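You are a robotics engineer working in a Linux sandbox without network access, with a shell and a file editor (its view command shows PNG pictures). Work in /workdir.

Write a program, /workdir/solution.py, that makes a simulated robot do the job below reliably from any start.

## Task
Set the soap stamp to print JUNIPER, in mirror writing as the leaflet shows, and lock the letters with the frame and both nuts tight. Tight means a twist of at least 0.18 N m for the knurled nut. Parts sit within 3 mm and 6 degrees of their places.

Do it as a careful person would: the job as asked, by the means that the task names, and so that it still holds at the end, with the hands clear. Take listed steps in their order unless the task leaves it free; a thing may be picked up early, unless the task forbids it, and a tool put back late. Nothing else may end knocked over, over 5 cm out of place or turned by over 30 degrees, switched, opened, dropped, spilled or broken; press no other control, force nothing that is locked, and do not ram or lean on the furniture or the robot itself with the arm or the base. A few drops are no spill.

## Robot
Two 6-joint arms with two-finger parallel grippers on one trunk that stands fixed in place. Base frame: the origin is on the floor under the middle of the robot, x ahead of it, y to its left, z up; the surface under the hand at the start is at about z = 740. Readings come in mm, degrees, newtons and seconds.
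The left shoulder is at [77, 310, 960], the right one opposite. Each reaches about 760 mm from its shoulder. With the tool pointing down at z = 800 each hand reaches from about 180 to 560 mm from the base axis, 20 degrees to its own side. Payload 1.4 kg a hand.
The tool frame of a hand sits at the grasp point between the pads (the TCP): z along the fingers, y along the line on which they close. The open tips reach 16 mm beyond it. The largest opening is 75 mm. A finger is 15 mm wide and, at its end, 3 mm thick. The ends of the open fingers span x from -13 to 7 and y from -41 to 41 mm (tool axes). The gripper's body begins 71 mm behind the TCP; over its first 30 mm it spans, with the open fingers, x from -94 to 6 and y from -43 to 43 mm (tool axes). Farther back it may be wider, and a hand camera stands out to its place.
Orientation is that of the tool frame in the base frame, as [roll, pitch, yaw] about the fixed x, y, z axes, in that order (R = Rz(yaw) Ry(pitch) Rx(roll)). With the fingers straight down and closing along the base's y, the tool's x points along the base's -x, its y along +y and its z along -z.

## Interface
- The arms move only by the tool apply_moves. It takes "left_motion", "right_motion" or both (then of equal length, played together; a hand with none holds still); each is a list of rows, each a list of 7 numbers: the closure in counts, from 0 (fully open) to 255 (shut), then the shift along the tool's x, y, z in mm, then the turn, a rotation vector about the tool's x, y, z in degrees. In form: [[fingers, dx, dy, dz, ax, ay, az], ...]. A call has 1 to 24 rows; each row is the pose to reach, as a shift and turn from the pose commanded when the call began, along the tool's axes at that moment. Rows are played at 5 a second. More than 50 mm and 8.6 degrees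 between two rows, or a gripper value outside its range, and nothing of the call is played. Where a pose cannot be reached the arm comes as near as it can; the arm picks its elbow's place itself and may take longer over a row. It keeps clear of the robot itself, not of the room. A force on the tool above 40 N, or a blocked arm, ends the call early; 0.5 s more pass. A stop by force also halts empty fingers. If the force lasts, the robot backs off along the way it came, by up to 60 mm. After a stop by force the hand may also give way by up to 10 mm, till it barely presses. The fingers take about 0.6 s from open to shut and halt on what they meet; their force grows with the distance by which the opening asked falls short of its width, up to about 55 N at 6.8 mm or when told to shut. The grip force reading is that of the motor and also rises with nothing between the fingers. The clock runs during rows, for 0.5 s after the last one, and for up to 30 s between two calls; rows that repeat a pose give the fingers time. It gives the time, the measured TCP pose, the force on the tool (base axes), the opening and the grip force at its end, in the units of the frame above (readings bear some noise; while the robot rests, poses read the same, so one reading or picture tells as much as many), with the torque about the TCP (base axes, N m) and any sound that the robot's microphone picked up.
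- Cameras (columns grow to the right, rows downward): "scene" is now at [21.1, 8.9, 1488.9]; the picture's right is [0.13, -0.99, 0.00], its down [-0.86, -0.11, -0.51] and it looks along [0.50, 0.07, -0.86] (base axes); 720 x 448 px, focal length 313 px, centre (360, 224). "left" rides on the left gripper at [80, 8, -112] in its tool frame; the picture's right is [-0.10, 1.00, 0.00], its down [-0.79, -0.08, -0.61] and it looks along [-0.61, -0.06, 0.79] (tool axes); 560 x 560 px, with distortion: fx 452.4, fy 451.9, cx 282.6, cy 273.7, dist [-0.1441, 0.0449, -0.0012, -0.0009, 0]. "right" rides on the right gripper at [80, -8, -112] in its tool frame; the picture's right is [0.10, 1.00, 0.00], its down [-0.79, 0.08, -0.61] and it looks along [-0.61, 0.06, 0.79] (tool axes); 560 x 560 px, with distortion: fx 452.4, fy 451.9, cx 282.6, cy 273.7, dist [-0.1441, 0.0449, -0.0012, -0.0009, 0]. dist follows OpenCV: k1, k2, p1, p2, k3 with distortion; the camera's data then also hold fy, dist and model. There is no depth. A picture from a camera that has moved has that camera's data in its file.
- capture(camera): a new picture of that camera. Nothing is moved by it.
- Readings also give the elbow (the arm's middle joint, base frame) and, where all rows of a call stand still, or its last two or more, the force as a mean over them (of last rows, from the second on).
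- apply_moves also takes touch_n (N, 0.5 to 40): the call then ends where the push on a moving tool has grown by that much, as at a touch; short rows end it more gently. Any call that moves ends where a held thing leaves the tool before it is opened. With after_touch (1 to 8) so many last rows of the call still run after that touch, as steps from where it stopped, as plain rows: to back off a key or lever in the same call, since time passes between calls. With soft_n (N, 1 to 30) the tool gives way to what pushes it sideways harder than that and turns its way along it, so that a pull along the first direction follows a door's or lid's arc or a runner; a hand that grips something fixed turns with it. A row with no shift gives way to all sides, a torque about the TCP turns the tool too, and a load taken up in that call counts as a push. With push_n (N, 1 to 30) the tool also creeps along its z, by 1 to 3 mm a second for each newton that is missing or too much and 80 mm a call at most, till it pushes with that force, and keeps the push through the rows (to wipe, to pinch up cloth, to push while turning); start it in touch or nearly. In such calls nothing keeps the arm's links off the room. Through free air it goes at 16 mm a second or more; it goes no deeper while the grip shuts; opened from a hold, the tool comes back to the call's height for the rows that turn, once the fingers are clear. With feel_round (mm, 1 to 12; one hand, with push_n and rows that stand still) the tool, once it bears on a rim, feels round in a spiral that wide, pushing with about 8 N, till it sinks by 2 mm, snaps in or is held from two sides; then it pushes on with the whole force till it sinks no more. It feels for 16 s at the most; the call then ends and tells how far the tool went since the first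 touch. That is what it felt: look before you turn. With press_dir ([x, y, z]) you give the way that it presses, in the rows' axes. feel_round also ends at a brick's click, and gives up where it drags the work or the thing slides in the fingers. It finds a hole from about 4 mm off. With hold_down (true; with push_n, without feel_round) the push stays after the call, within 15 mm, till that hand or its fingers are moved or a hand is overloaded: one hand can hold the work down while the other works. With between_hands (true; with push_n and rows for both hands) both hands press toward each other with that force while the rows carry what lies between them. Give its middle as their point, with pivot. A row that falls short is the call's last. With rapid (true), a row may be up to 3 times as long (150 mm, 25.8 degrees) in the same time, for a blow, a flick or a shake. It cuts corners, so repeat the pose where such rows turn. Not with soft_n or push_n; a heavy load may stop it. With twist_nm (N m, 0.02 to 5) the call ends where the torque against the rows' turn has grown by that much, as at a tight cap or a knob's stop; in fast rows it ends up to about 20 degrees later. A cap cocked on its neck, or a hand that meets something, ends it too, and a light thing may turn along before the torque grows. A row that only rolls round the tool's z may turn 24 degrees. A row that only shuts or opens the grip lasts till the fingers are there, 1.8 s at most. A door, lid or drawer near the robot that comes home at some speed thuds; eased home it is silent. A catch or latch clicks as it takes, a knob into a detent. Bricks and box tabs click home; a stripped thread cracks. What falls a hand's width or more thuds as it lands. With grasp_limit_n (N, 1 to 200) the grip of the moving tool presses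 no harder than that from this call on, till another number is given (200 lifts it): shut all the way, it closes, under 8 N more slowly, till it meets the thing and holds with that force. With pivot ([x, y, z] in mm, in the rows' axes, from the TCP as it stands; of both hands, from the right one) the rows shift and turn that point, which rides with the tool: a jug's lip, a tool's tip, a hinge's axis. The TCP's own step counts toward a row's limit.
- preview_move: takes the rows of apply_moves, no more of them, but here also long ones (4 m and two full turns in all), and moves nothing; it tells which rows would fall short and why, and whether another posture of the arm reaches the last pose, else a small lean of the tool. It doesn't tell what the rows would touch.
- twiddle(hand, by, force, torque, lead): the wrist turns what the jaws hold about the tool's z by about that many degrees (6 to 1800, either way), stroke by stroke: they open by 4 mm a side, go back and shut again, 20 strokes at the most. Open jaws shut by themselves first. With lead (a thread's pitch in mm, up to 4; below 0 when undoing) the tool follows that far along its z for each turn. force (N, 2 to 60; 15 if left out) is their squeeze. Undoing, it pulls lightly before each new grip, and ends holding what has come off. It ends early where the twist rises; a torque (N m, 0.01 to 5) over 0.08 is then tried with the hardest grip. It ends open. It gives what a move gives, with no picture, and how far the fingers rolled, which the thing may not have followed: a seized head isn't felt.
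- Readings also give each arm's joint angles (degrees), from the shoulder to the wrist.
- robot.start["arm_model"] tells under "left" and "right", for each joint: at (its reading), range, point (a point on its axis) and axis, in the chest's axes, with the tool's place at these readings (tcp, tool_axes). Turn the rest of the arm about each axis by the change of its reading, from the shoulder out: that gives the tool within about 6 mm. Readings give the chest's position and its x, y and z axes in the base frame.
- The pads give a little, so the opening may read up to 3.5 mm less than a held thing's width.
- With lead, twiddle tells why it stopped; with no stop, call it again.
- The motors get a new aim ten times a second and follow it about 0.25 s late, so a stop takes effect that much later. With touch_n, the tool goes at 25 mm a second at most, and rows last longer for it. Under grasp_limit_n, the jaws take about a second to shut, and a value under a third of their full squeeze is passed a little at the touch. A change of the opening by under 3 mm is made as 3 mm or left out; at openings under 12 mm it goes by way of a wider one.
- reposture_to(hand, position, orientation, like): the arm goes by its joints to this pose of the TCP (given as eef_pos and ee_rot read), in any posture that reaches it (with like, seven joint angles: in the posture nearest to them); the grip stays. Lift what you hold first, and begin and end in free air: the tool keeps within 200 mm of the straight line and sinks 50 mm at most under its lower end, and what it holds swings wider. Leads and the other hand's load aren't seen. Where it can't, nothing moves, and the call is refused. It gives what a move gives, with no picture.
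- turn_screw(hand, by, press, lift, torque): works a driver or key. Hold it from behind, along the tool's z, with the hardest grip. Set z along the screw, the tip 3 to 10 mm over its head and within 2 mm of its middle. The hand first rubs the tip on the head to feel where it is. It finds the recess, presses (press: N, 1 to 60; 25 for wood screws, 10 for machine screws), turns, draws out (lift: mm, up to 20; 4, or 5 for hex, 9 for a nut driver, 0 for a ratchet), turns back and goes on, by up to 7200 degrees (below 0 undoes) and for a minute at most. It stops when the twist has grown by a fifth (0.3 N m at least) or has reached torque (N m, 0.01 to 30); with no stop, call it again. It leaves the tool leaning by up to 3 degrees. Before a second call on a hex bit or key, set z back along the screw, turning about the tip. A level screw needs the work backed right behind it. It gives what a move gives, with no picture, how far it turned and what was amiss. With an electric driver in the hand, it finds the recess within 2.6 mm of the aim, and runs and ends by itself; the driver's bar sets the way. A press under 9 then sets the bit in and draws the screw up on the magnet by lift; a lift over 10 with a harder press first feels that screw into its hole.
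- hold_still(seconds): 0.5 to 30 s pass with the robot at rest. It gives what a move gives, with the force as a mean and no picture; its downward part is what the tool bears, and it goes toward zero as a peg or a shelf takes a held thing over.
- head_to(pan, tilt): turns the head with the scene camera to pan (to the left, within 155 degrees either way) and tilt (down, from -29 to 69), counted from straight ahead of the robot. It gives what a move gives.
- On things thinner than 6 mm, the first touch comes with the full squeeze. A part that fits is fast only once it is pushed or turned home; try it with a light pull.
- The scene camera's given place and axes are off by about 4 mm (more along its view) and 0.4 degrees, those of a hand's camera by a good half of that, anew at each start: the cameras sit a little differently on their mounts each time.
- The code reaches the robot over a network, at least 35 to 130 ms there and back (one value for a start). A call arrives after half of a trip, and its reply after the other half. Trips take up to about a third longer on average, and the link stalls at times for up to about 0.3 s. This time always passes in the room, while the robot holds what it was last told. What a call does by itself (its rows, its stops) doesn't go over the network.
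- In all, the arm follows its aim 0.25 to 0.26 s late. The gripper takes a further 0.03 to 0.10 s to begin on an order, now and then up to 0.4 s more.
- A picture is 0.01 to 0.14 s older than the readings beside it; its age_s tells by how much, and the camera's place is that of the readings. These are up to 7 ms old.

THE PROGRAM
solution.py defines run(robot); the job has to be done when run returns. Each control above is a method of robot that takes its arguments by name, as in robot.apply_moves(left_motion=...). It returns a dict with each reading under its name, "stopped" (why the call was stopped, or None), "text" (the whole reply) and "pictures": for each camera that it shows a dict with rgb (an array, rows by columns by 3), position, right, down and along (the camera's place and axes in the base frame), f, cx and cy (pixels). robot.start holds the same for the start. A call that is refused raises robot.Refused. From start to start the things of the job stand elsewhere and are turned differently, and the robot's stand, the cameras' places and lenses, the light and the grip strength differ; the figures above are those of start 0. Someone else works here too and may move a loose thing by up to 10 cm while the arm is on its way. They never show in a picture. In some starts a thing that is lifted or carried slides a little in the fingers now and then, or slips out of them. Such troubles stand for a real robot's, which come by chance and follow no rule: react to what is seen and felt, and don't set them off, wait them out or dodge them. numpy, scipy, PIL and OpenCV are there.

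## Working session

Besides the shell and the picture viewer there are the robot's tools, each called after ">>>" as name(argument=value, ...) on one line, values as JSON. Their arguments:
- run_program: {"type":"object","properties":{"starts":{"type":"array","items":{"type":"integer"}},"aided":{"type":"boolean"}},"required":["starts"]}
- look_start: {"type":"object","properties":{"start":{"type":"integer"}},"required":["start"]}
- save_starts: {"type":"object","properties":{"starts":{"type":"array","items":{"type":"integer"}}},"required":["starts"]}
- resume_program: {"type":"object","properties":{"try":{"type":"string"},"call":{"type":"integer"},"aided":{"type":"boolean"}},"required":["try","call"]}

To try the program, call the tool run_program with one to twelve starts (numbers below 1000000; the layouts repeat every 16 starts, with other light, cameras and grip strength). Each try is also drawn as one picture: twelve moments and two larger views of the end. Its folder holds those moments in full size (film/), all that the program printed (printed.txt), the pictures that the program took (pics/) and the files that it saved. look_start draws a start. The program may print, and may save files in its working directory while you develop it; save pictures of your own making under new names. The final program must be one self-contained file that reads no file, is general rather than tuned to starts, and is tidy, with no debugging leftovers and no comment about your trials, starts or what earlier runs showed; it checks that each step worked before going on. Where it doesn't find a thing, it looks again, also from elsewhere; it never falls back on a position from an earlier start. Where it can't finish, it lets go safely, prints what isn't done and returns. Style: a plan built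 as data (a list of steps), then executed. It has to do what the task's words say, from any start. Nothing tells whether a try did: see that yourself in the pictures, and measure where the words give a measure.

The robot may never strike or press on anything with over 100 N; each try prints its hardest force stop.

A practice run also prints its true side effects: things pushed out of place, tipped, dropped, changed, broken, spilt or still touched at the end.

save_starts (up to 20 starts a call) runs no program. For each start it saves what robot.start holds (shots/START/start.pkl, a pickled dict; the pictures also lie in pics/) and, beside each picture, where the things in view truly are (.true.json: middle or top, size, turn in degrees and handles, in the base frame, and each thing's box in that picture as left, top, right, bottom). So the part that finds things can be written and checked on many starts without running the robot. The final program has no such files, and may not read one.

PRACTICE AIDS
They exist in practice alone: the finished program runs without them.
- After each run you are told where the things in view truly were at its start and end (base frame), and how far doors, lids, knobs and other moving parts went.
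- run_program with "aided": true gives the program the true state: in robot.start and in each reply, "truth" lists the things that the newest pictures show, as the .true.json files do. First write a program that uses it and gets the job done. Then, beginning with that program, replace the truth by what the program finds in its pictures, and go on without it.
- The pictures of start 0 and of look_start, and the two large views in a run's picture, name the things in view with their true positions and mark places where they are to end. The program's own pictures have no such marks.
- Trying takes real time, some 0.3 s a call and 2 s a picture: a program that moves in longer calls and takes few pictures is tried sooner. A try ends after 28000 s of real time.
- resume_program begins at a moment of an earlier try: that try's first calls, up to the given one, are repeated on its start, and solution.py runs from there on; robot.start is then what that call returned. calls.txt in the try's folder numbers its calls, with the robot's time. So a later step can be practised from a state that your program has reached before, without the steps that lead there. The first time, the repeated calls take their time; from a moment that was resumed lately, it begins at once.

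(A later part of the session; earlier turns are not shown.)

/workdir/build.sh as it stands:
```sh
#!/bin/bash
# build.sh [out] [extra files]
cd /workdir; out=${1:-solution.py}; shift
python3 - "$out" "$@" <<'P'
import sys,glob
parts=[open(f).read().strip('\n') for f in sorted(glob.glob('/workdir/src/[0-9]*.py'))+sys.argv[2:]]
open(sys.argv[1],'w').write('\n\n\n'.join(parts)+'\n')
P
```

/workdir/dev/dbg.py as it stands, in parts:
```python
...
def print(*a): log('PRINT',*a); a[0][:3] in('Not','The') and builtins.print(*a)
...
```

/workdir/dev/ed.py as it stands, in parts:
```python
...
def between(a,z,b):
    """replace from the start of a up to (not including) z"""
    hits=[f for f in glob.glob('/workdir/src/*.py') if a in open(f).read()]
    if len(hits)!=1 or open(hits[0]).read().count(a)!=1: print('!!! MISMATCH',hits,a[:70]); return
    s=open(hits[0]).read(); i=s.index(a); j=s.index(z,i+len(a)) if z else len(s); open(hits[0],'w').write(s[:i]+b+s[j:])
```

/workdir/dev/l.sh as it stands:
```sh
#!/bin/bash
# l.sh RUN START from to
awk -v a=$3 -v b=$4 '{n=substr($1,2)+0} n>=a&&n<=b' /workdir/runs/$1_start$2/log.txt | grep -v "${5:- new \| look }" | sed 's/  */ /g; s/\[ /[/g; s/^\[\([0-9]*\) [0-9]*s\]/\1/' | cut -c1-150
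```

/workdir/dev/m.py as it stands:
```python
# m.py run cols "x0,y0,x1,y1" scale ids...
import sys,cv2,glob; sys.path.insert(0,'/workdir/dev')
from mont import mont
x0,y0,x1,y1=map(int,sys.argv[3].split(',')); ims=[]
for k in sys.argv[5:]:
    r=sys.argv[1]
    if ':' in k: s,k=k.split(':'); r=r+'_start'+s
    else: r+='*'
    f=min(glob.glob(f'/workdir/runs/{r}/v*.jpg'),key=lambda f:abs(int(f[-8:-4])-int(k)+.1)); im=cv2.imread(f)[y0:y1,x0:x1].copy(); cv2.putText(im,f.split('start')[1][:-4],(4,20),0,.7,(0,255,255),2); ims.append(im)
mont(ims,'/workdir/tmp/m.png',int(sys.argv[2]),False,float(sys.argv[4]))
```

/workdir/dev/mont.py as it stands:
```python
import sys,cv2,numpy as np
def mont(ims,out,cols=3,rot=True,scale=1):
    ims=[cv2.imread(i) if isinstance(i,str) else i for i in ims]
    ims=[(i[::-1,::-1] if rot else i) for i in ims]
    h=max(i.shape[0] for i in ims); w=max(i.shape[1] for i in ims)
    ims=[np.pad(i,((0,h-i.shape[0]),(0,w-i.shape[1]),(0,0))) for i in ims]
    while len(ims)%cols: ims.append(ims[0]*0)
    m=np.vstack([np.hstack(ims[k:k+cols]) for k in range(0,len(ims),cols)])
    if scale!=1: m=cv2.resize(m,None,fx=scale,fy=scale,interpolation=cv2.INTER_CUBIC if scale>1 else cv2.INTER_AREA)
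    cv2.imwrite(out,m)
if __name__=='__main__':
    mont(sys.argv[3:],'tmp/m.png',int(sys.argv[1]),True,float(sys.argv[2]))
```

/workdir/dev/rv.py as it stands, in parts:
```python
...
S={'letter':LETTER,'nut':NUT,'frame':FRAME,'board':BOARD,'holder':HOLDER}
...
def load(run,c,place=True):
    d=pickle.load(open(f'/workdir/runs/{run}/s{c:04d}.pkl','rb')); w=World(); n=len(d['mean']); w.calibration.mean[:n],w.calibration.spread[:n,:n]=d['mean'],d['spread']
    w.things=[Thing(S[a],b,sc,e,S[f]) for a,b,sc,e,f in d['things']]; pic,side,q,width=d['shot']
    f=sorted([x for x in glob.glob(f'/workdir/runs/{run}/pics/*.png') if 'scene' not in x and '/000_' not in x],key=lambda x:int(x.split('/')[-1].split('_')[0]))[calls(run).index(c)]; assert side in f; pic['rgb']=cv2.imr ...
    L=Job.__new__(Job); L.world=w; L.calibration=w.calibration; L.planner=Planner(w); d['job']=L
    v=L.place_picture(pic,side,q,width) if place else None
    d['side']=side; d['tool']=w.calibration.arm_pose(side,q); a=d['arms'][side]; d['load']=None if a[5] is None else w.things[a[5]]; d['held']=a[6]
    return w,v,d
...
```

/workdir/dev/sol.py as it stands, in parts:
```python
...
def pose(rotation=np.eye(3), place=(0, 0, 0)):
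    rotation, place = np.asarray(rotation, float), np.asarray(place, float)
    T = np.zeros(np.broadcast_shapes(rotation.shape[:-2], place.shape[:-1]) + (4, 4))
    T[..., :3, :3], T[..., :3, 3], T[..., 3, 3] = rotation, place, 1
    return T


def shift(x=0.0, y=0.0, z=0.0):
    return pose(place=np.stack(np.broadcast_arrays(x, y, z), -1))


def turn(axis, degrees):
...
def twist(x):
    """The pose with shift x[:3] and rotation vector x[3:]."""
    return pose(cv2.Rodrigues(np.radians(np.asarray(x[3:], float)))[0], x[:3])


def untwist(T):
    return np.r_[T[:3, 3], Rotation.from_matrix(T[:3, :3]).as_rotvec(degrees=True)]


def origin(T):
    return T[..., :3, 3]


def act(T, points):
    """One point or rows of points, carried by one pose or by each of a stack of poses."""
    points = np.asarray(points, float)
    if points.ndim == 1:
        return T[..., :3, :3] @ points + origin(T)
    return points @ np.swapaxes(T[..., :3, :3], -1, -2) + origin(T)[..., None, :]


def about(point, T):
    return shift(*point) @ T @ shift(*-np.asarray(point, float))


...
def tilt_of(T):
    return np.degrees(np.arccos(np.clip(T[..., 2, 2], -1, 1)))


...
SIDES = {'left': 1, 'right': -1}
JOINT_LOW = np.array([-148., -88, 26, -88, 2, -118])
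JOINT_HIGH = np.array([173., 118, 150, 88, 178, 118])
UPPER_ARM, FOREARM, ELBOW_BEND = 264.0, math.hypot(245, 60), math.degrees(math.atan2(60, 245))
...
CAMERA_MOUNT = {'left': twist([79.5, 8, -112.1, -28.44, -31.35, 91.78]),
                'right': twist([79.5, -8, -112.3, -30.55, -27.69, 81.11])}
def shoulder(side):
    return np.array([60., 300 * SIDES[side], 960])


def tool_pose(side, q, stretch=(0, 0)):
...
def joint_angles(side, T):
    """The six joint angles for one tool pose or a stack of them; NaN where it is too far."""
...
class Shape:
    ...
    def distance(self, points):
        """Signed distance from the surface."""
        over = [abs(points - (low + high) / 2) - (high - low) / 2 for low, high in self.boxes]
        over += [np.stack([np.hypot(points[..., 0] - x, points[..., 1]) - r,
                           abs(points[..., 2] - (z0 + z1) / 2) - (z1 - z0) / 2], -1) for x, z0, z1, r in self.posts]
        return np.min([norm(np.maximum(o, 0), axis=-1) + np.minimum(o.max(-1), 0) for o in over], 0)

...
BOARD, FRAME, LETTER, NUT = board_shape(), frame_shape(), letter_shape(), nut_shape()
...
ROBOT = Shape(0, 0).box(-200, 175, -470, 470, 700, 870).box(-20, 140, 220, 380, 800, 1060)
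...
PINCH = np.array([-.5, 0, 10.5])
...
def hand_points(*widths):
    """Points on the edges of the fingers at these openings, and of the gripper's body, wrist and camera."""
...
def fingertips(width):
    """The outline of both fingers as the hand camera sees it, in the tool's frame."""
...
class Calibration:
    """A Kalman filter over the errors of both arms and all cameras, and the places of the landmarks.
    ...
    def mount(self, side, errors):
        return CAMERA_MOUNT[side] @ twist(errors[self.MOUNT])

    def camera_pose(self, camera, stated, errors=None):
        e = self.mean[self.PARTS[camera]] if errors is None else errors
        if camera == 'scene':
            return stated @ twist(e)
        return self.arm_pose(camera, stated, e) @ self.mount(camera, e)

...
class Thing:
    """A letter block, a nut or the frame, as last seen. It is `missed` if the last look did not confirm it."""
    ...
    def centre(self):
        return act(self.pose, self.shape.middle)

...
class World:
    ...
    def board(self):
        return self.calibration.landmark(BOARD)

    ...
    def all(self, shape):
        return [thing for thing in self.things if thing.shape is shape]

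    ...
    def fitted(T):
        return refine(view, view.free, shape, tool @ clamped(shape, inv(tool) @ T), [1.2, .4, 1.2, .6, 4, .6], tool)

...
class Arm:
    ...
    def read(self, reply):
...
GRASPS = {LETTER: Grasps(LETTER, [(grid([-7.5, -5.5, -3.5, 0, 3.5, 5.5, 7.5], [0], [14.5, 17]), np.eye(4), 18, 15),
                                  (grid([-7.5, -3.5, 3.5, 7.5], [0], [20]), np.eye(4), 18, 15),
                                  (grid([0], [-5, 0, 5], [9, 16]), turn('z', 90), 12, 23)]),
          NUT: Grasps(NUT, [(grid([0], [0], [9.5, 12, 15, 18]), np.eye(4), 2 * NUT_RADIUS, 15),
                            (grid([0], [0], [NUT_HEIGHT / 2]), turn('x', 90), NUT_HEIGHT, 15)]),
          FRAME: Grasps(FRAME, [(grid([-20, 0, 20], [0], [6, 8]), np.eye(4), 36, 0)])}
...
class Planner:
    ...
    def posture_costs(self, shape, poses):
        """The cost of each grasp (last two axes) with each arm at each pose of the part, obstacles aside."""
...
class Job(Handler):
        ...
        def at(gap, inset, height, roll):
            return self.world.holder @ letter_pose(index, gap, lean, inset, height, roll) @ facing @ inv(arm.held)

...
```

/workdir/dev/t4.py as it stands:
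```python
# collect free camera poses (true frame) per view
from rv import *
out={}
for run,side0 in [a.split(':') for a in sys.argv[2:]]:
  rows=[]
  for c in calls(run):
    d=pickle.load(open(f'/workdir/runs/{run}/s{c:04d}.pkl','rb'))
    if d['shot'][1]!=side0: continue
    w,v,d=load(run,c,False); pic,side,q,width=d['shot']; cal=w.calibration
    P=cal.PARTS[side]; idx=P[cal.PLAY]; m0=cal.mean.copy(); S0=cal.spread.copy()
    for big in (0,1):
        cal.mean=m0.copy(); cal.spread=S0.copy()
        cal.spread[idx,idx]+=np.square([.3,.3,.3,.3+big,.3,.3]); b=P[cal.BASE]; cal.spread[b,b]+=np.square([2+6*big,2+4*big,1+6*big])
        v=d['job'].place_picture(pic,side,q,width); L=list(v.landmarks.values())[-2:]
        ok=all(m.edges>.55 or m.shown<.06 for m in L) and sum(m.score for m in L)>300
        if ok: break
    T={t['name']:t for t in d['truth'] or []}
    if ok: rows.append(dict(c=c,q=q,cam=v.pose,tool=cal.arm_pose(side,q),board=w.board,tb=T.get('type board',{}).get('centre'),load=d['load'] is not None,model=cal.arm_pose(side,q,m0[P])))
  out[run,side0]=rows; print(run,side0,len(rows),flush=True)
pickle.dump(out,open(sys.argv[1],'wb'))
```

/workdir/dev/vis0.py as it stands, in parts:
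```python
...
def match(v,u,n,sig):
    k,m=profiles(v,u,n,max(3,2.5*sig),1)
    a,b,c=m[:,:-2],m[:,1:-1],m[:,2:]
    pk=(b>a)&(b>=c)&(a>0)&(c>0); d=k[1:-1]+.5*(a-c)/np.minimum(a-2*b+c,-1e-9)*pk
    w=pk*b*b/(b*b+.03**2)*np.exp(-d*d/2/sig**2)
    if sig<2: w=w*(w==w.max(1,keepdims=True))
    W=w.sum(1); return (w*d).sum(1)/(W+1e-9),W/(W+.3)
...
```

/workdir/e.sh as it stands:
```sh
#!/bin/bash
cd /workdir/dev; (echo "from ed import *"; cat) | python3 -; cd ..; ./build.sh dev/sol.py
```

```bash
cd /workdir/dev && (python3 t4.py ../tmp/c.pkl 023_start7:right 023_start5:left 023_start0:left 023_start0:right 023_start12:left & python3 t4.py ../tmp/d.pkl 023_start2:right 023_start2:left 023_start9:left 023_start9:right 022_start4:right; wait) | tr '\n' ' '; cat > t6.py <<'E'
from rv import *
from scipy.optimize import least_squares
np.set_printoptions(precision=1)
D={}
for f in 'abcd': D.update(pickle.load(open(f'../tmp/{f}.pkl','rb')))
D={k:[r for r in v if not(k[0]=='023_start7' and r['c'] in(138,341,417,487,513)) and not(k[0]=='023_start13' and r['c'] in(297,422,457))] for k,v in D.items() if len(v)>=25}
def jac(side,q):
    T=tool_pose(side,q); p=origin(T); M=[tool_pose(side,q+s)@inv(T) for s in np.eye(6)*.01]
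    return 100*np.array([np.r_[act(m,p)-p,untwist(m)[3:]] for m in M]).T
for (run,side),rows in D.items():
    g=np.median([np.array(r['tb'][:2])-r['board'][:2,3] for r in rows if r['tb']],0)
    for r in rows:
        r['Ji']=inv(jac(side,r['q'])); G=shift(*(np.array(r['tb'][:2])-r['board'][:2,3] if r['tb'] else g)); r['cam']=G@r['cam']; r['tool']=G@r['tool']
cal=Calibration()
def err(side,r,T):
    E=r['cam']@inv(T); p=act(r['tool'],(0,0,30)); H=turn('z',SIDES[side]*r['q'][0])[:3,:3]
    return np.r_[H@(act(E,p)-p),H@np.degrees([E[2,1],E[0,2],E[1,0]])]
def m0(x,side,r): return cal.camera_pose(side,r['q'],np.r_[x,np.zeros(6)])
P0=np.array([1,1,1,4,2,3,15,8,5,.4,.6,.1,1,1,1.5,1.5,3,.2,.2,.2])
def m1(x,side,r):
    q=r['q']; a=np.radians([q[1],q[1]+q[2]-ELBOW_BEND,q[1:4].sum()]); s=np.sin(a)
    lie=x[:6]+r['Ji'][:,:3]@x[6:9]+np.array([0,x[9]*(s[0]+.7*s[1]+.3*s[2]),x[10]*(s[1]+.4*s[2]),(.8+x[11])*s[2],0,0])
    return shift(x[12],x[13])@tool_pose(side,q+lie)@CAMERA_MOUNT[side]@twist(x[14:20])
P1=np.array([1,1,1,4,2,3,15,8,5,.5,.5,.2,.6,.6,1.5,1.5,3,.2,.2,.2])
def m2(x,side,r):
    q=r['q']; a=np.radians([q[1],q[1]+q[2]-ELBOW_BEND,q[1:4].sum()]); s=np.sin(a)
    lie=x[:6]+r['Ji']@np.r_[x[6:9],x[20:23]]+np.array([0,x[9]*(s[0]+.7*s[1]+.3*s[2]),x[10]*(s[1]+.4*s[2]),(.8+x[11])*s[2],0,0])
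    return shift(x[12],x[13])@tool_pose(side,q+lie)@CAMERA_MOUNT[side]@twist(x[14:20])
P2=np.r_[P1,1,1,1]
def solve(m,P,side,rows):
    f=lambda x:np.array([err(side,r,m(x,side,r)) for r in rows])
    o=least_squares(lambda x:np.r_[(f(x)/[.5,.5,.5,.15,.15,.15]).ravel(),x/P],np.zeros(len(P)),loss='soft_l1',x_scale=P,max_nfev=25,ftol=1e-4)
    return o.x,o.cost/len(rows),f(o.x)
if __name__=='__main__':
  for (run,side),rows in list(D.items())[int(sys.argv[1])::2]:
    R=[solve(m,P,side,rows) for m,P in[(m0,P0),(m1,P1),(m2,P2)]]
    print(run[9:],side[0],len(rows),['%.2f'%r[1] for r in R],R[1][0][:14],R[2][0][20:],flush=True)
E
(python3 t6.py 0 & python3 t6.py 1; wait) | sed 's/  */ /g; s/\[ /[/g'
```

```text
023_start2 right 6 023_start7 right 67 023_start2 left 72 023_start5 left 81 023_start0 left 73 023_start0 right 15 023_start9 left 48 023_start12 left 42 023_start9 right 15 022_start4 right 12 7 l 56 ['3.83', '4.16', '3.44'] [-1.4 -0.5 0.8 7.9 -0.6 0.6 29.6 -4.2 -3.9 0.6 -0.4 0. 2.2 0.6] [0.7 -0.5 0. ]
4 l 93 ['2.04', '1.92', '1.88'] [0.7 -0.5 -0.5 -4.1 1.4 2.5 -18.7 3.6 -0.8 0.4 -0.3 -0.1 -1.7 0. ] [-0.1 -0.1 0.1]
3 l 30 ['1.44', '1.62', '1.45'] [-0.7 -0.8 1.1 1.4 -0.6 -2.6 8.4 -4.7 -0.7 0.4 -0.3 -0.1 0.1 0.1] [0.2 -0.3 -0.1]
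5 l 81 ['2.24', '3.88', '3.25'] [-0.3 -1.2 0.6 -3.1 0.4 2.5 -9.3 0.9 1.1 0.8 0.3 0.1 -0. -0.2] [-0. -0.9 0.1]
13 l 162 ['4.00', '4.00', '3.73'] [0.3 -1.4 0.9 4.2 -0.6 -0.6 18. 3. -5.8 0.6 -0.5 -0.2 0.6 0. ] [0.3 -0.4 -0.1]
12 l 42 ['1.42', '1.92', '1.52'] [0.5 -0.3 -0.1 -0.7 1.5 -2.4 -0.2 -2. 0.9 0.3 0.4 0.1 -0. 0.1] [0.3 -0.5 -0. ]
7 r 67 ['2.13', '2.15', '1.99'] [0.2 -0.3 0.4 -0.6 -0.5 2.3 0.8 -5.1 0.3 0.4 -0.4 -0.1 0.1 0. ] [-0.2 -0.2 -0.3]
9 l 48 ['2.42', '3.87', '3.16'] [-0. -1.3 0.6 -0.2 0.5 -0.1 -0.7 -1. -1.5 0.6 -0.5 -0.1 -0. -0. ] [0.4 -0.5 -0. ]
0 l 73 ['2.01', '2.72', '2.28'] [-0.6 -0.4 0.4 0.5 -0.9 0.9 2.8 0.2 -0.1 0.4 -0.2 0. -0. 0.1] [0.5 -0.3 -0.1]
2 l 72 ['1.77', '1.70', '1.65'] [0.2 -0.4 0.6 2.6 1.3 -2.1 10.3 -3.3 -1.3 0.4 -0.5 -0.1 0.5 -0.2] [0. -0.2 0. ]
```

```bash
cd /workdir/dev && cat > t7.py <<'E'
from t6 import *
def mk(lam,w=1):
  def m3(x,side,r):
    q=r['q']; k=('J',lam,w)
    if k not in r:
        W=np.diag([.001]*3+[w*np.pi/180]*3); J=W@inv(r['Ji'])*180/np.pi; r[k]=(J.T@inv(J@J.T+lam**2*np.eye(6))@W*180/np.pi)[:,:3]
    q=q+x[:6]+r[k]@(x[6:9]+(4*x[3],0,0)); q[3]+=(.9+x[11])*math.sin(math.radians(q[1:4].sum()))
    return about(shoulder(side),twist(np.r_[x[20:23],x[9:11],0]))@tool_pose(side,q,x[12:14])@CAMERA_MOUNT[side]@twist(x[14:20])
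  return m3
P3=np.r_[P0,.6,.6,.6]; P3[6:9]=5
for key in [[('023_start7','left'),('022_start4','left')],[('023_start13','left'),('023_start5','left')]][int(sys.argv[1])]:
    rows=D[key]; side=key[1]; Q=np.array([r['q'][2] for r in rows])
    for lam in (0,.01,.02,.04):
        x,c,R=solve(mk(lam),P3,side,rows)
        print(key[0][9:],lam,'%.2f'%c,x[6:11],x[12:14],x[20:],[np.median(R[(Q>=a)&(Q<a+8)],0)[[0,2]].round(1).tolist() for a in(34,42,50,58) if ((Q>=a)&(Q<a+8)).any()],flush=True)
E
(python3 t7.py 0 > ../tmp/o0 & python3 t7.py 1 > ../tmp/o1; wait); cat ../tmp/o0 ../tmp/o1 | sed 's/  */ /g; s/\[ /[/g'
```

```text
7 0 2.34 [-0.4 -2.7 -1.5 0.7 -0.5] [0.4 0.6] [-0.1 -0.1 -0. ] [[-0.1, 0.4], [0.8, -0.2], [-0.6, -0.8], [0.2, 0.0]]
7 0.01 2.37 [-0.2 -2.7 -1.5 0.7 -0.5] [0.6 0.8] [-0.2 -0. -0. ] [[-0.2, 0.4], [0.9, -0.2], [-0.5, -0.8], [0.3, 0.0]]
7 0.02 2.45 [0.3 -2.8 -1.7 0.8 -0.5] [0.9 1.1] [-0.3 0. -0.1] [[-0.4, 0.3], [1.0, -0.2], [-0.3, -0.7], [0.3, 0.0]]
7 0.04 2.76 [0.8 -2.4 -2.6 0.8 -0.6] [2.3 2.3] [-0. -0. -0.] [[-1.0, 0.2], [1.0, -0.2], [-0.1, -0.7], [0.4, 0.1]]
4 0 1.94 [-1.6 3.8 -0.3 -0.1 -0.1] [0.8 -1.3] [-2. -0. -0.1] [[1.2, -0.4], [0.0, -0.3], [0.0, 0.2], [0.0, -0.2]]
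4 0.01 1.91 [-3.1 3.8 -0.4 -0.1 -0.1] [0.8 -1.4] [-0.8 -0.1 -0. ] [[0.9, -0.4], [-0.0, -0.3], [-0.0, 0.2], [0.1, -0.2]]
4 0.02 1.92 [-5.8 3.9 -1. -0.1 -0.2] [0.1 -2.2] [0.3 -0.2 0.1] [[-0.3, -0.7], [-0.3, -0.4], [0.0, 0.2], [0.2, -0.2]]
4 0.04 2.41 [10.7 3.7 -1.5 -0.1 -0. ] [-1.5 -3.8] [-17.1 -0. -0.1] [[-1.6, -0.9], [-0.6, -0.3], [-0.1, 0.2], [0.3, -0.1]]
13 0 3.54 [0.5 3.8 -4.8 0.2 -0.7] [1.1 -0.8] [0.1 0. 0. ] [[0.3, -0.0], [0.3, -1.0], [0.0, -0.1], [0.0, 0.2]]
13 0.01 3.55 [0.5 3.8 -4.9 0.2 -0.7] [1.2 -0.7] [0.2 0. 0. ] [[0.3, -0.0], [0.4, -1.0], [0.0, -0.1], [0.0, 0.2]]
13 0.02 3.58 [0.4 3.9 -5.1 0.2 -0.7] [1.5 -0.5] [0.6 0. 0.1] [[0.3, -0.1], [0.5, -1.0], [0.1, -0.1], [0.0, 0.2]]
13 0.04 3.68 [-1.7 4. -5.5 0.2 -0.7] [2. -0.1] [3.2 0.1 0. ] [[-0.1, -0.1], [0.6, -1.0], [0.2, -0.1], [0.1, 0.2]]
5 0 2.24 [-0.7 1.9 -0.1 -0.1 -1.3] [1.3 -0.4] [-0.1 0. 0. ] [[0.1, -0.3], [0.1, -0.3], [0.1, 0.2]]
5 0.01 2.24 [-0.9 2. 0. -0.1 -1.3] [1.2 -0.5] [-0.1 0. 0. ] [[0.0, -0.3], [0.0, -0.3], [0.1, 0.2]]
5 0.02 2.24 [-1.4 2.1 0.4 -0.1 -1.3] [0.7 -0.8] [-0. -0. 0.] [[-0.2, -0.3], [-0.1, -0.3], [0.1, 0.2]]
5 0.04 2.33 [-2. 2. 1.2 -0.1 -1.3] [-0.5 -2. ] [-0.4 0. 0. ] [[-0.6, -0.4], [-0.2, -0.3], [0.0, 0.2]]
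```

```bash
cd /workdir && cp -r src src_ctx6 && ./e.sh <<'E'
rep("""    JOINTS, BASE, LEAN, SAG, STRETCH, MOUNT, PLAY = (slice(*ends) for ends in
                                                     itertools.pairwise([0, 6, 9, 11, 12, 14, 20, 26]))
    ARM_SPREAD = np.array([1.4, 1.4, 1.4, 1.7, 1.4, 2.2, 5, 5, 4, .4, .4, .1, 1, 1,""",
"""    JOINTS, DRIFT, LEAN, SAG, STRETCH, MOUNT, PLAY = (slice(*ends) for ends in
                                                      itertools.pairwise([0, 6, 9, 11, 12, 14, 20, 26]))
    ARM_SPREAD = np.array([1.2, 1.2, 1.2, 3.5, 1.6, 2.5, 4, 5, 4, .4, .4, .1, 1, 1,""")
between("    def arm_pose(self, side, q, errors=None):","    def mount(self","""    def drift(self, errors):
        \"\"\"The shift of the hand that goes with the wrist's error, which turns it about the fingertips.\"\"\"
        return errors[self.DRIFT] + (4 * errors[3], 0, 0)

    def offsets(self, side, q, errors=None):
        \"\"\"How far the links are off these joint readings.\"\"\"
        e = self.mean[self.PARTS[side]] if errors is None else errors
        here, drifted = joint_angles(side, pose(place=np.outer([0, .01], self.drift(e))) @ tool_pose(side, q))
        sag = (.9 + e[self.SAG][0]) * math.sin(math.radians(q[1] + q[2] + q[3]))
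        return e[self.JOINTS] + e[self.PLAY] + 100 * (drifted - here) + (0, 0, 0, sag, 0, 0)

    def lean(self, side, errors):
        return about(shoulder(side), twist(np.r_[0, 0, 0, errors[self.LEAN], 0]))

    def arm_pose(self, side, q, errors=None):
        \"\"\"Where the tool truly is at these joint readings.\"\"\"
        e = self.mean[self.PARTS[side]] if errors is None else errors
        return self.lean(side, e) @ tool_pose(side, q + self.offsets(side, q, e), e[self.STRETCH])

    def rough_angles(self, side, T):
        e = self.mean[self.PARTS[side]]
        return joint_angles(side, inv(self.lean(side, e) @ shift(*self.drift(e))) @ T) - e[self.JOINTS]

    def angles(self, side, T):
        \"\"\"The joint readings at which the tool truly is at T, or None if that is too far.\"\"\"
        q, wanted = self.rough_angles(side, T), joint_angles(side, T)
        for _ in range(15):
            if not (q[2] > JOINT_LOW[2] + 2 and wanted[2] > JOINT_LOW[2]):
                break
            miss = wanted - joint_angles(side, self.arm_pose(side, q))
            q = q + miss
            if abs(miss).max() < .05:
                return q
        return None

    def strain(self, side, T):
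        \"\"\"What it costs to have the tool at T: nothing in mid range, more near the joints' limits, infinity beyond.\"\"\"
        e = self.mean[self.PARTS[side]]
        links = joint_angles(side, shift(2 * max(0, -self.drift(e)[0])) @ T)
        margin = np.minimum(links - JOINT_LOW - e[self.JOINTS].clip(0), JOINT_HIGH - links - (-e[self.JOINTS]).clip(0))
        cost = 4 * (np.maximum(0, 1 - margin / (12, 12, 30, 12, 12, 12)) ** 2).sum(-1)
        return np.where((margin > 3).all(-1), cost, np.inf)

""")
rep("""            if q[2] > JOINT_LOW[2] + 2:
                return q
        raise""","""            if q is not None:
                return q
        raise""")
rep("""        \"\"\"Plays joint aims, one a row, with more rows between those that lie too far apart.\"\"\"""",
"""        \"\"\"Plays joint aims, one a row, with more rows between those that lie too far apart.

        The links' offsets change much near full stretch and settle slowly, so they too limit the length of a row.
        \"\"\"""")
rep("""            count = 1 + int(max(norm(step[:3]) / 42, norm(step[3:]) / 8.3, abs(aim - path[-1]).max() / 11))""",
"""            settling = abs(self.calibration.offsets(self.side, aim) - self.calibration.offsets(self.side, path[-1])).max()
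            count = 1 + int(max(norm(step[:3]) / 42, norm(step[3:]) / 8.3, abs(aim - path[-1]).max() / 11, settling / .9))""")
between("def strain(q):","def blindness","")
rep("strain(self.calibration.rough_angles(side, tools)) + grasps","self.calibration.strain(side, tools) + grasps")
rep("strain(self.calibration.rough_angles(arm.side, tools))","self.calibration.strain(arm.side, tools)")
rep("strain(self.calibration.rough_angles(side, tools)) for","self.calibration.strain(side, tools) for")
rep("""        q = self.calibration.rough_angles(side, tools)
        keep = strain(q) < 1.5
""","""        q = self.calibration.rough_angles(side, tools)
        keep = (self.calibration.strain(side, tools) < 1.5) & (q[:, 2] > JOINT_LOW[2] + 10)
""")
rep("""            gain = shown @ weights * novelty / (600 + abs(q - self.arms[side].q).sum(1) + 150 * strain(q))
            gain = gain * (liking(origin(cameras)) if liking else 1)""",
"""            effort = 600 + abs(q - self.arms[side].q).sum(1) + 150 * self.calibration.strain(side, tools)
            gain = shown @ weights * novelty / effort * (liking(origin(cameras)) if liking else 1)""")
rep("strain(arm.angles(at(0, .3, 0, 1)))","self.calibration.strain(arm.side, at(0, .3, 0, 1))")
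rep("""                    key=lambda match: match.score)
        best = other if other.score > 1.08 * best.score else best
        if best.edges > .55:""","""                    key=merit)
        best = other if merit(other) > 1.12 * merit(best) else best
        if best.edges > .55:""")
rep("""    best = fitted(tool @ held)
""","""    def merit(match):
        return match.score * match.edges

    best = fitted(tool @ held)
""")
E
grep -n "BASE\|strain" src/*.py | cut -c1-140; dev/l.sh 023 9 440 900 " look \|^\S* \S*       " | grep -v PRINT | head -70
```

```text
src/40_calibration.py:69:    def strain(self, side, T):
src/70_planning.py:102:            costs[n, k, row, column] = (self.calibration.strain(side, tools) + grasps.costs[row, column]
src/70_planning.py:180:        costs = self.calibration.strain(arm.side, tools)
src/70_planning.py:218:        return tools, {side: costs + self.calibration.strain(side, tools) for side in SIDES}
src/70_planning.py:277:        keep = (self.calibration.strain(side, tools) < 1.5) & (q[:, 2] > JOINT_LOW[2] + 10)
src/75_lookout.py:83:            effort = 600 + abs(q - self.arms[side].q).sum(1) + 150 * self.calibration.strain(side, tools)
src/80_job.py:292:        roll = 1 if self.calibration.strain(arm.side, at(0, .3, 0, 1)) < 2.5 else ENTRY_ROLL / 2
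src/80_job.py:448:            twist_before, strained = 0, 0
src/80_job.py:456:                twist_before, strained = arm.moment[2], strained + (arm.moment[2] > TIGHT / 2)
src/80_job.py:457:                if strained == 7:
src/80_job.py:459:                    strained = 0
471 nut offset 0.3 true: d[0.6 1.8 1.8] z778 yaw-57.0 tilt0
471 pick nut [406.6 -82. 747.8] tilt 180 left blind 0.0 [0. 0. 9.5] 25.4 lean 37 [459. 51.3 760.5 -46.7 80.9 46.7]
478 picked 24.4
481 in hand 0.78 [0.5 -138.8 56.5 -51.9 -83.1 -47.9] slip [0. -1.1 -0.5] true: d[1.5 2.8 -0.4] z796 yaw121.0 tilt94
485 set down [464. 60.8 760. ] tilt 90 True true: d[1. 2.8 -0. ] z760 yaw119.0 tilt90
485 pick nut [464. 60.8 760. ] tilt 90 left blind 0.0 [0. -0. 10.] 20.0 lean 8 [521.9 169.7 760.5 -110.4 29.6 110.4]
492 picked 19.6
494 in hand 0.17 [-108.1 -64.5 55.5 44.7 -81.9 44.3] slip [-0. 0. -0.] true: d[-0.4 0.9 0.5] z795 yaw-120.0 tilt91
498 set down [511.1 176.7 760.5] tilt 90 True true: d[-1.9 2.7 0.5] z760 yaw-120.0 tilt90
498 pick nut [511.1 176.7 760.5] tilt 90 left blind 1.0 [0. -0. 15.] 25.4 lean 37 [465. 61.7 747.8 -0. -0. -150. ]
502 lost nut [511.2 176.6 760.5]
505 PICK FAILED 74.6
509 new nut [512.7 178.7 760.4] tilt 90 score 122
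509 pick nut [512.7 178.7 760.4] tilt 90 left blind 1.0 [0. -0. 15.] 25.4 lean 37 [465.1 61.6 747.8 0. 0. 30. ]
514 lost nut [512.7 178.7 760.4]
517 PICK FAILED 74.6
528 new nut [518.3 359.1 752.8] tilt 90 score 85
528 SETBACK no grasp is within reach
536 new nut [549.7 283.6 753. ] tilt 150 score 90
536 SETBACK no grasp is within reach
543 SETBACK no grasp is within reach
546 SETBACK no grasp is within reach
549 SETBACK no grasp is within reach
552 SETBACK no grasp is within reach
552 END cpu 175
```

```bash
cd /workdir && python3 dev/m.py 023 4 0,0,1120,1000 0.34 9:489 9:494 9:498 9:502 9:509 9:514 9:528 9:536
```

```text
(no output)
```

View /workdir/tmp/m.png

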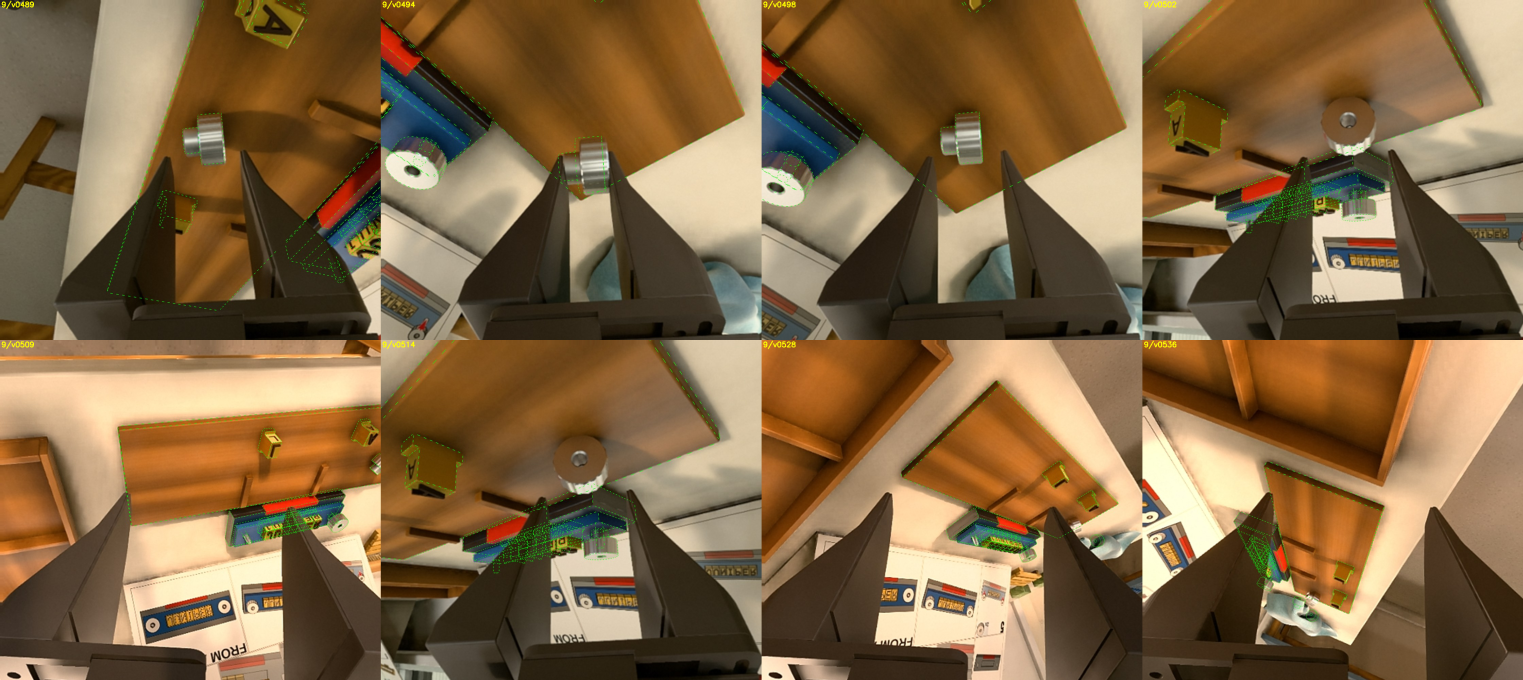

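```bash
cd /workdir && dev/l.sh 023 12 100 900 " look \|^\S* \S*       \|glyph" | grep -v PRINT | sed -n '1,45p' | cut -c1-135
```

```text
103 SET N [13.4] [[424.0, 14.0, 760.0]] j[37 -1 26]/0 u[25 0 26]/0 n[13 -1 26]/0 cpu 72
103 pick I [376.3 -111.5 752.4] tilt 0 left blind 0.0 [-5.5 0. 17. ] 18 lean 15 direct
110 picked 16.7
112 in hand 0.92 [-0.5 26.6 50.8 -4.1 -1.3 0.4] slip [-0.1 -0.1 1.1] true:i d[-1.2 4.3 0.3] z803 yaw-95.0 tilt4
125 SET I [1.4] [[424.0, 14.0, 760.0]] j[37 -1 26]/0 u[25 0 26]/0 n[13 -1 26]/0 i[1 -1 26]/0 cpu 77
128 lost E [317. 353. 756.9]
143 SETBACK no grasp is within reach
171 SETBACK no grasp is within reach
179 SETBACK no grasp is within reach
186 SETBACK no grasp is within reach
220 SETBACK no grasp is within reach
228 SETBACK no grasp is within reach
229 END cpu 129
```

```bash
cd /workdir && grep "new\|lost" runs/023_start12/log.txt | sed 's/  */ /g' | cut -c1-80; python3 dev/m.py 023 4 0,0,1120,1000 0.34 12:128 12:134 12:140 12:143 12:171 12:220; cat dev/t_plan.py | head -30; python3 - <<'E'
import json,glob
f=sorted(glob.glob('/workdir/shots/12/pics/*scene*.true.json'))[0]
d=json.load(open(f)); d=d if isinstance(d,list) else d.get('things',d)
for t in d: print(t['name'][:12],t.get('centre'),t.get('yaw'),t.get('tilt'))
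E
```

```text
[20 50s] new N [227.5 171.1 746. ] tilt 90 score 239
[20 50s] new R [210.4 81.9 750.5] tilt 101 score 186
[20 50s] new A [268. 126.7 760.3] tilt 0 score 201
[20 50s] new nut [380.4 147.3 752.6] tilt 90 score 93
[20 50s] new U [230.5 -50.6 752.5] tilt 0 score 185
[20 50s] new L [267.7 3.1 760.3] tilt 0 score 168
[20 50s] new E [267.5 -37.9 760.3] tilt 0 score 177
[20 50s] new I [ 376.4 -112.5 752.4] tilt 0 score 177
[20 50s] new N [ 309.6 -114.1 760.3] tilt 0 score 192
[20 50s] new nut [ 359.3 -157.4 751.9] tilt 0 score 126
[20 50s] new J [282.9 248.6 756.4] tilt 24 score 187
[20 50s] new E [317.5 353. 756.9] tilt 48 score 99
[128 267s] lost E [317. 353. 756.9]
import os; os.environ['OPENBLAS_NUM_THREADS']='1'
from sol import *
import pickle,time,sys
np.set_printoptions(suppress=True,precision=1,linewidth=170)
L=pickle.load(open('../tmp/lay.pkl','rb'))
def world(k):
    d=L[k]; w=World(); P=lambda t:shift(*t['centre'][:2],740)@turn('z',t['yaw'])
    w.calibration.set_landmark(BOARD,P(d['type board'])); w.calibration.set_landmark(HOLDER,P(d['type holder'])); N={}
    for n,t in d.items():
        sh=LETTER if 'letter' in n else NUT if 'nut' in n else FRAME if 'frame' in n else None
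        if sh:
            T=shift(*t['centre'])@turn('z',t['yaw'])@turn('y' if t['tilt']==90 else 'x',t['tilt'])@shift(*-sh.middle)
            T=shift(z=max(740,t['foot_top_z'][0])-act(T,sh.corners())[:,2].min())@T
            N[n[7].upper() if sh is LETTER else n[-4:]]=th=Thing(sh,T); w.things.append(th)
    return w,N
if __name__=='__main__':
  for k in range(int(sys.argv[1]),16,2):
    w,N=world(k); p=Planner(w); out=[]; t0=time.time()
    for i,n in enumerate(list(WORD)+['rame','nut0','nut1']):
        th=N[n]
        if i<7: G=w.holder@shift((3-i)*12+1.5,0,14); goals=G@shift(z=1.5)@turn('x',[-7,7])
        elif i==7: G=w.holder@shift(z=19); goals=twins(FRAME,G@shift(z=4))
        else: G=w.holder@shift(68*(17-2*i),0,27); goals=twins(NUT,G@shift(z=14))
        s=n+':'
        try:
            for _ in range(6):
                m=p.first_move(th,goals); s+=m.side[0]+'%d'%(180-tilt_of(th.pose@m.grasp))
                if m.stopover is None: s+='>%d'%(180-tilt_of(G@m.grasp)); break
                th.pose=m.stopover; s+=">%d,"%(180-tilt_of(m.stopover@m.grasp))
        except Setback as e: s+='!!!'+str(e)[:8]
type holder [424.0, 14.0, 760.0] 85.0 0
letter j typ [283.0, 244.0, 756.0] -147.0 21
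letter u typ [232.0, -55.0, 752.0] -30.0 0
letter n typ [311.0, -118.0, 760.0] 171.0 0
letter i typ [378.0, -116.0, 752.0] -97.0 0
letter p typ [229.0, 166.0, 746.0] 125.0 90
letter e typ [269.0, -42.0, 760.0] -90.0 0
letter r typ [212.0, 77.0, 751.0] 93.0 101
locking fram [336.0, 40.0, 759.0] -90.0 0
knurled nut [379.0, 142.0, 752.0] 87.0 90
knurled nut [361.0, -161.0, 750.0] 52.0 0
face cloth [361.0, 390.0, 760.0] None None
gift tray [415.0, -320.0, 754.0] -90.0 0
letter l typ [269.0, -1.0, 760.0] -90.0 0
type board [305.0, 40.0, 747.0] -90.0 0
guest soap [506.0, 455.0, 752.0] -87.0 0
```

View /workdir/tmp/m.png

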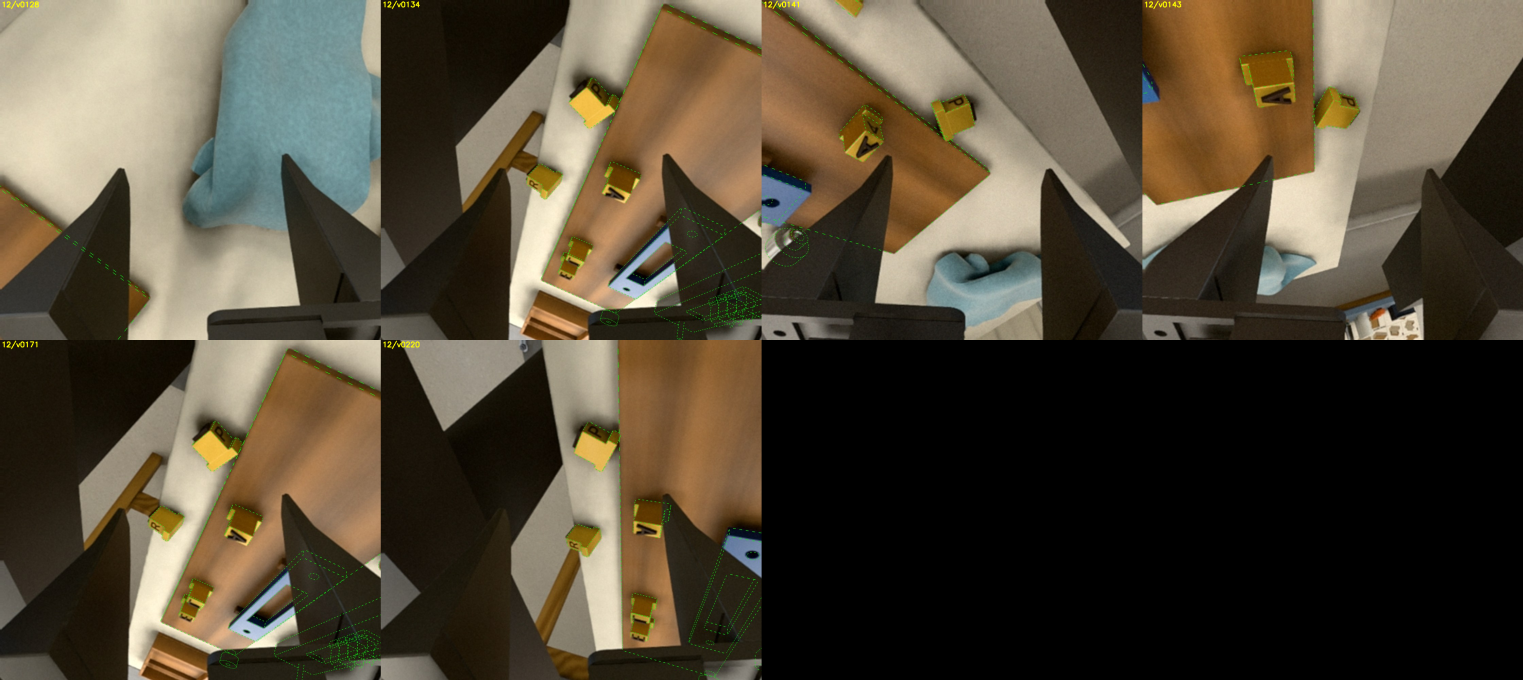

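```bash
cd /workdir/dev && python3 - <<'E'
import re
s=open('rv.py').read()
s=s.replace("w.things=[Thing(S[a]","""
    if int(run[:3])<27:
        for k in (0,26): w.calibration.mean[k+6]-=4*w.calibration.mean[k+3]
    w.things=[Thing(S[a]""",1).replace("    \n    if int","    if int")
open('rv.py','w').write(s)
E
cat > t1.py <<'E'
from rv import *
np.set_printoptions(precision=1)
w,v,d=load('023_start12',171,False); p=d['job'].planner
for pos in [(228,171),(210,82)]:
  t=min(w.things,key=lambda t:norm(t.centre[:2]-pos)); G=GRASPS[LETTER]; print(t.centre,t.pose[:3,2],act(inv(w.board),t.centre))
  C=p.posture_costs(LETTER,t.pose[None])[0]; out=[]
  for a,r,c in np.argwhere(np.isfinite(C)):
    T=t.pose@G.tools[r,c]; g=[]
    for room in(12,7):
        P=act(T,hand_points(G.widths[r],G.widths[r]+room))
        g+=[(P[:,2]-740).min(),ROBOT.distance(P).min(),BOARD.distance(act(inv(w.board@shift(z=-2)),P)).min(),min(o.shape.distance(act(inv(o.pose),P)).min() for o in w.things if o is not t)]
    out.append((min(g[4:]),a,r,c,act(G.tools[r,c],PINCH),round(180-tilt_of(T)),round(float(C[a,r,c]),1),np.array(g)))
  for o in sorted(out,key=lambda o:-o[0])[:9]: print(*o[1:])
E
python3 t1.py
```

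```text
[226.2 170.7 746.1] [-0.9  0.5  0. ] [-125.5  -76.9    6.1]
1 27 30 [ 7.5 -0.  17. ] 45 4.2 [ 5.   8.1  5.1 -0.3  5.   9.1  5.1 -0.3]
1 23 30 [ 5.5 -0.  17. ] 45 2.8 [ 3.   8.1  4.  -0.9  3.   9.1  4.  -0.9]
1 25 31 [ 7.5  0.  14.5] 38 2.9 [ 5.2 -3.   6.9 16.7  5.2 -2.   7.7 16.7]
1 33 30 [ 3.5 -0.  20. ] 45 2.7 [ 1.   5.4  0.9 -2.1  1.   6.4  0.9 -2.1]
1 35 30 [ 7.5 -0.  20. ] 45 5.9 [ 5.   5.4  3.7 -3.   5.   6.4  3.7 -3. ]
1 27 31 [ 7.5  0.  17. ] 38 3.1 [ 5.2 -4.4  8.7 16.7  5.2 -4.3  9.5 16.7]
1 23 31 [ 5.5  0.  17. ] 38 2.0 [ 3.2 -5.3  7.4 14.7  3.2 -4.3  8.3 14.7]
0 34 13 [ 7.5  0.  20. ] 8 2.4 [ 7.4 -4.6  9.3 15.9  7.4 -4.6 10.  15.9]
1 34 13 [ 7.5  0.  20. ] 8 1.8 [ 7.4 -4.6  9.3 15.9  7.4 -4.6 10.  15.9]
[208.9  81.1 750.5] [-1.  -0.  -0.2] [-35.9 -93.9  10.5]
0 44 17 [0. 5. 9.] 27 0.2 [ 8.9 21.1 13.8  6.8  8.9 21.1 13.9  8.7]
1 44 17 [0. 5. 9.] 27 0.2 [ 8.9 21.1 13.8  6.8  8.9 21.1 13.9  8.7]
0 46 17 [ 0.  5. 16.] 27 0.2 [ 7.6 14.2 15.2  5.2  7.6 14.2 15.2  7.4]
1 46 17 [ 0.  5. 16.] 27 0.2 [ 7.6 14.2 15.2  5.2  7.6 14.2 15.2  7.4]
0 44 16 [0. 5. 9.] 19 0.2 [ 9.2  6.3 16.9 11.6  9.2  6.3 16.9 13.6]
1 44 16 [0. 5. 9.] 19 0.2 [ 9.2  6.3 16.9 11.6  9.2  6.3 16.9 13.6]
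0 40 16 [0. 0. 9.] 19 0.1 [ 4.3  5.8 12.1  8.4  4.3  5.8 12.2 10.5]
1 40 16 [0. 0. 9.] 19 0.1 [ 4.3  5.8 12.1  8.4  4.3  5.8 12.2 10.5]
0 40 17 [0. 0. 9.] 27 0.2 [ 4.  21.9  8.9  4.5  4.  21.9  8.9  6.6]
```

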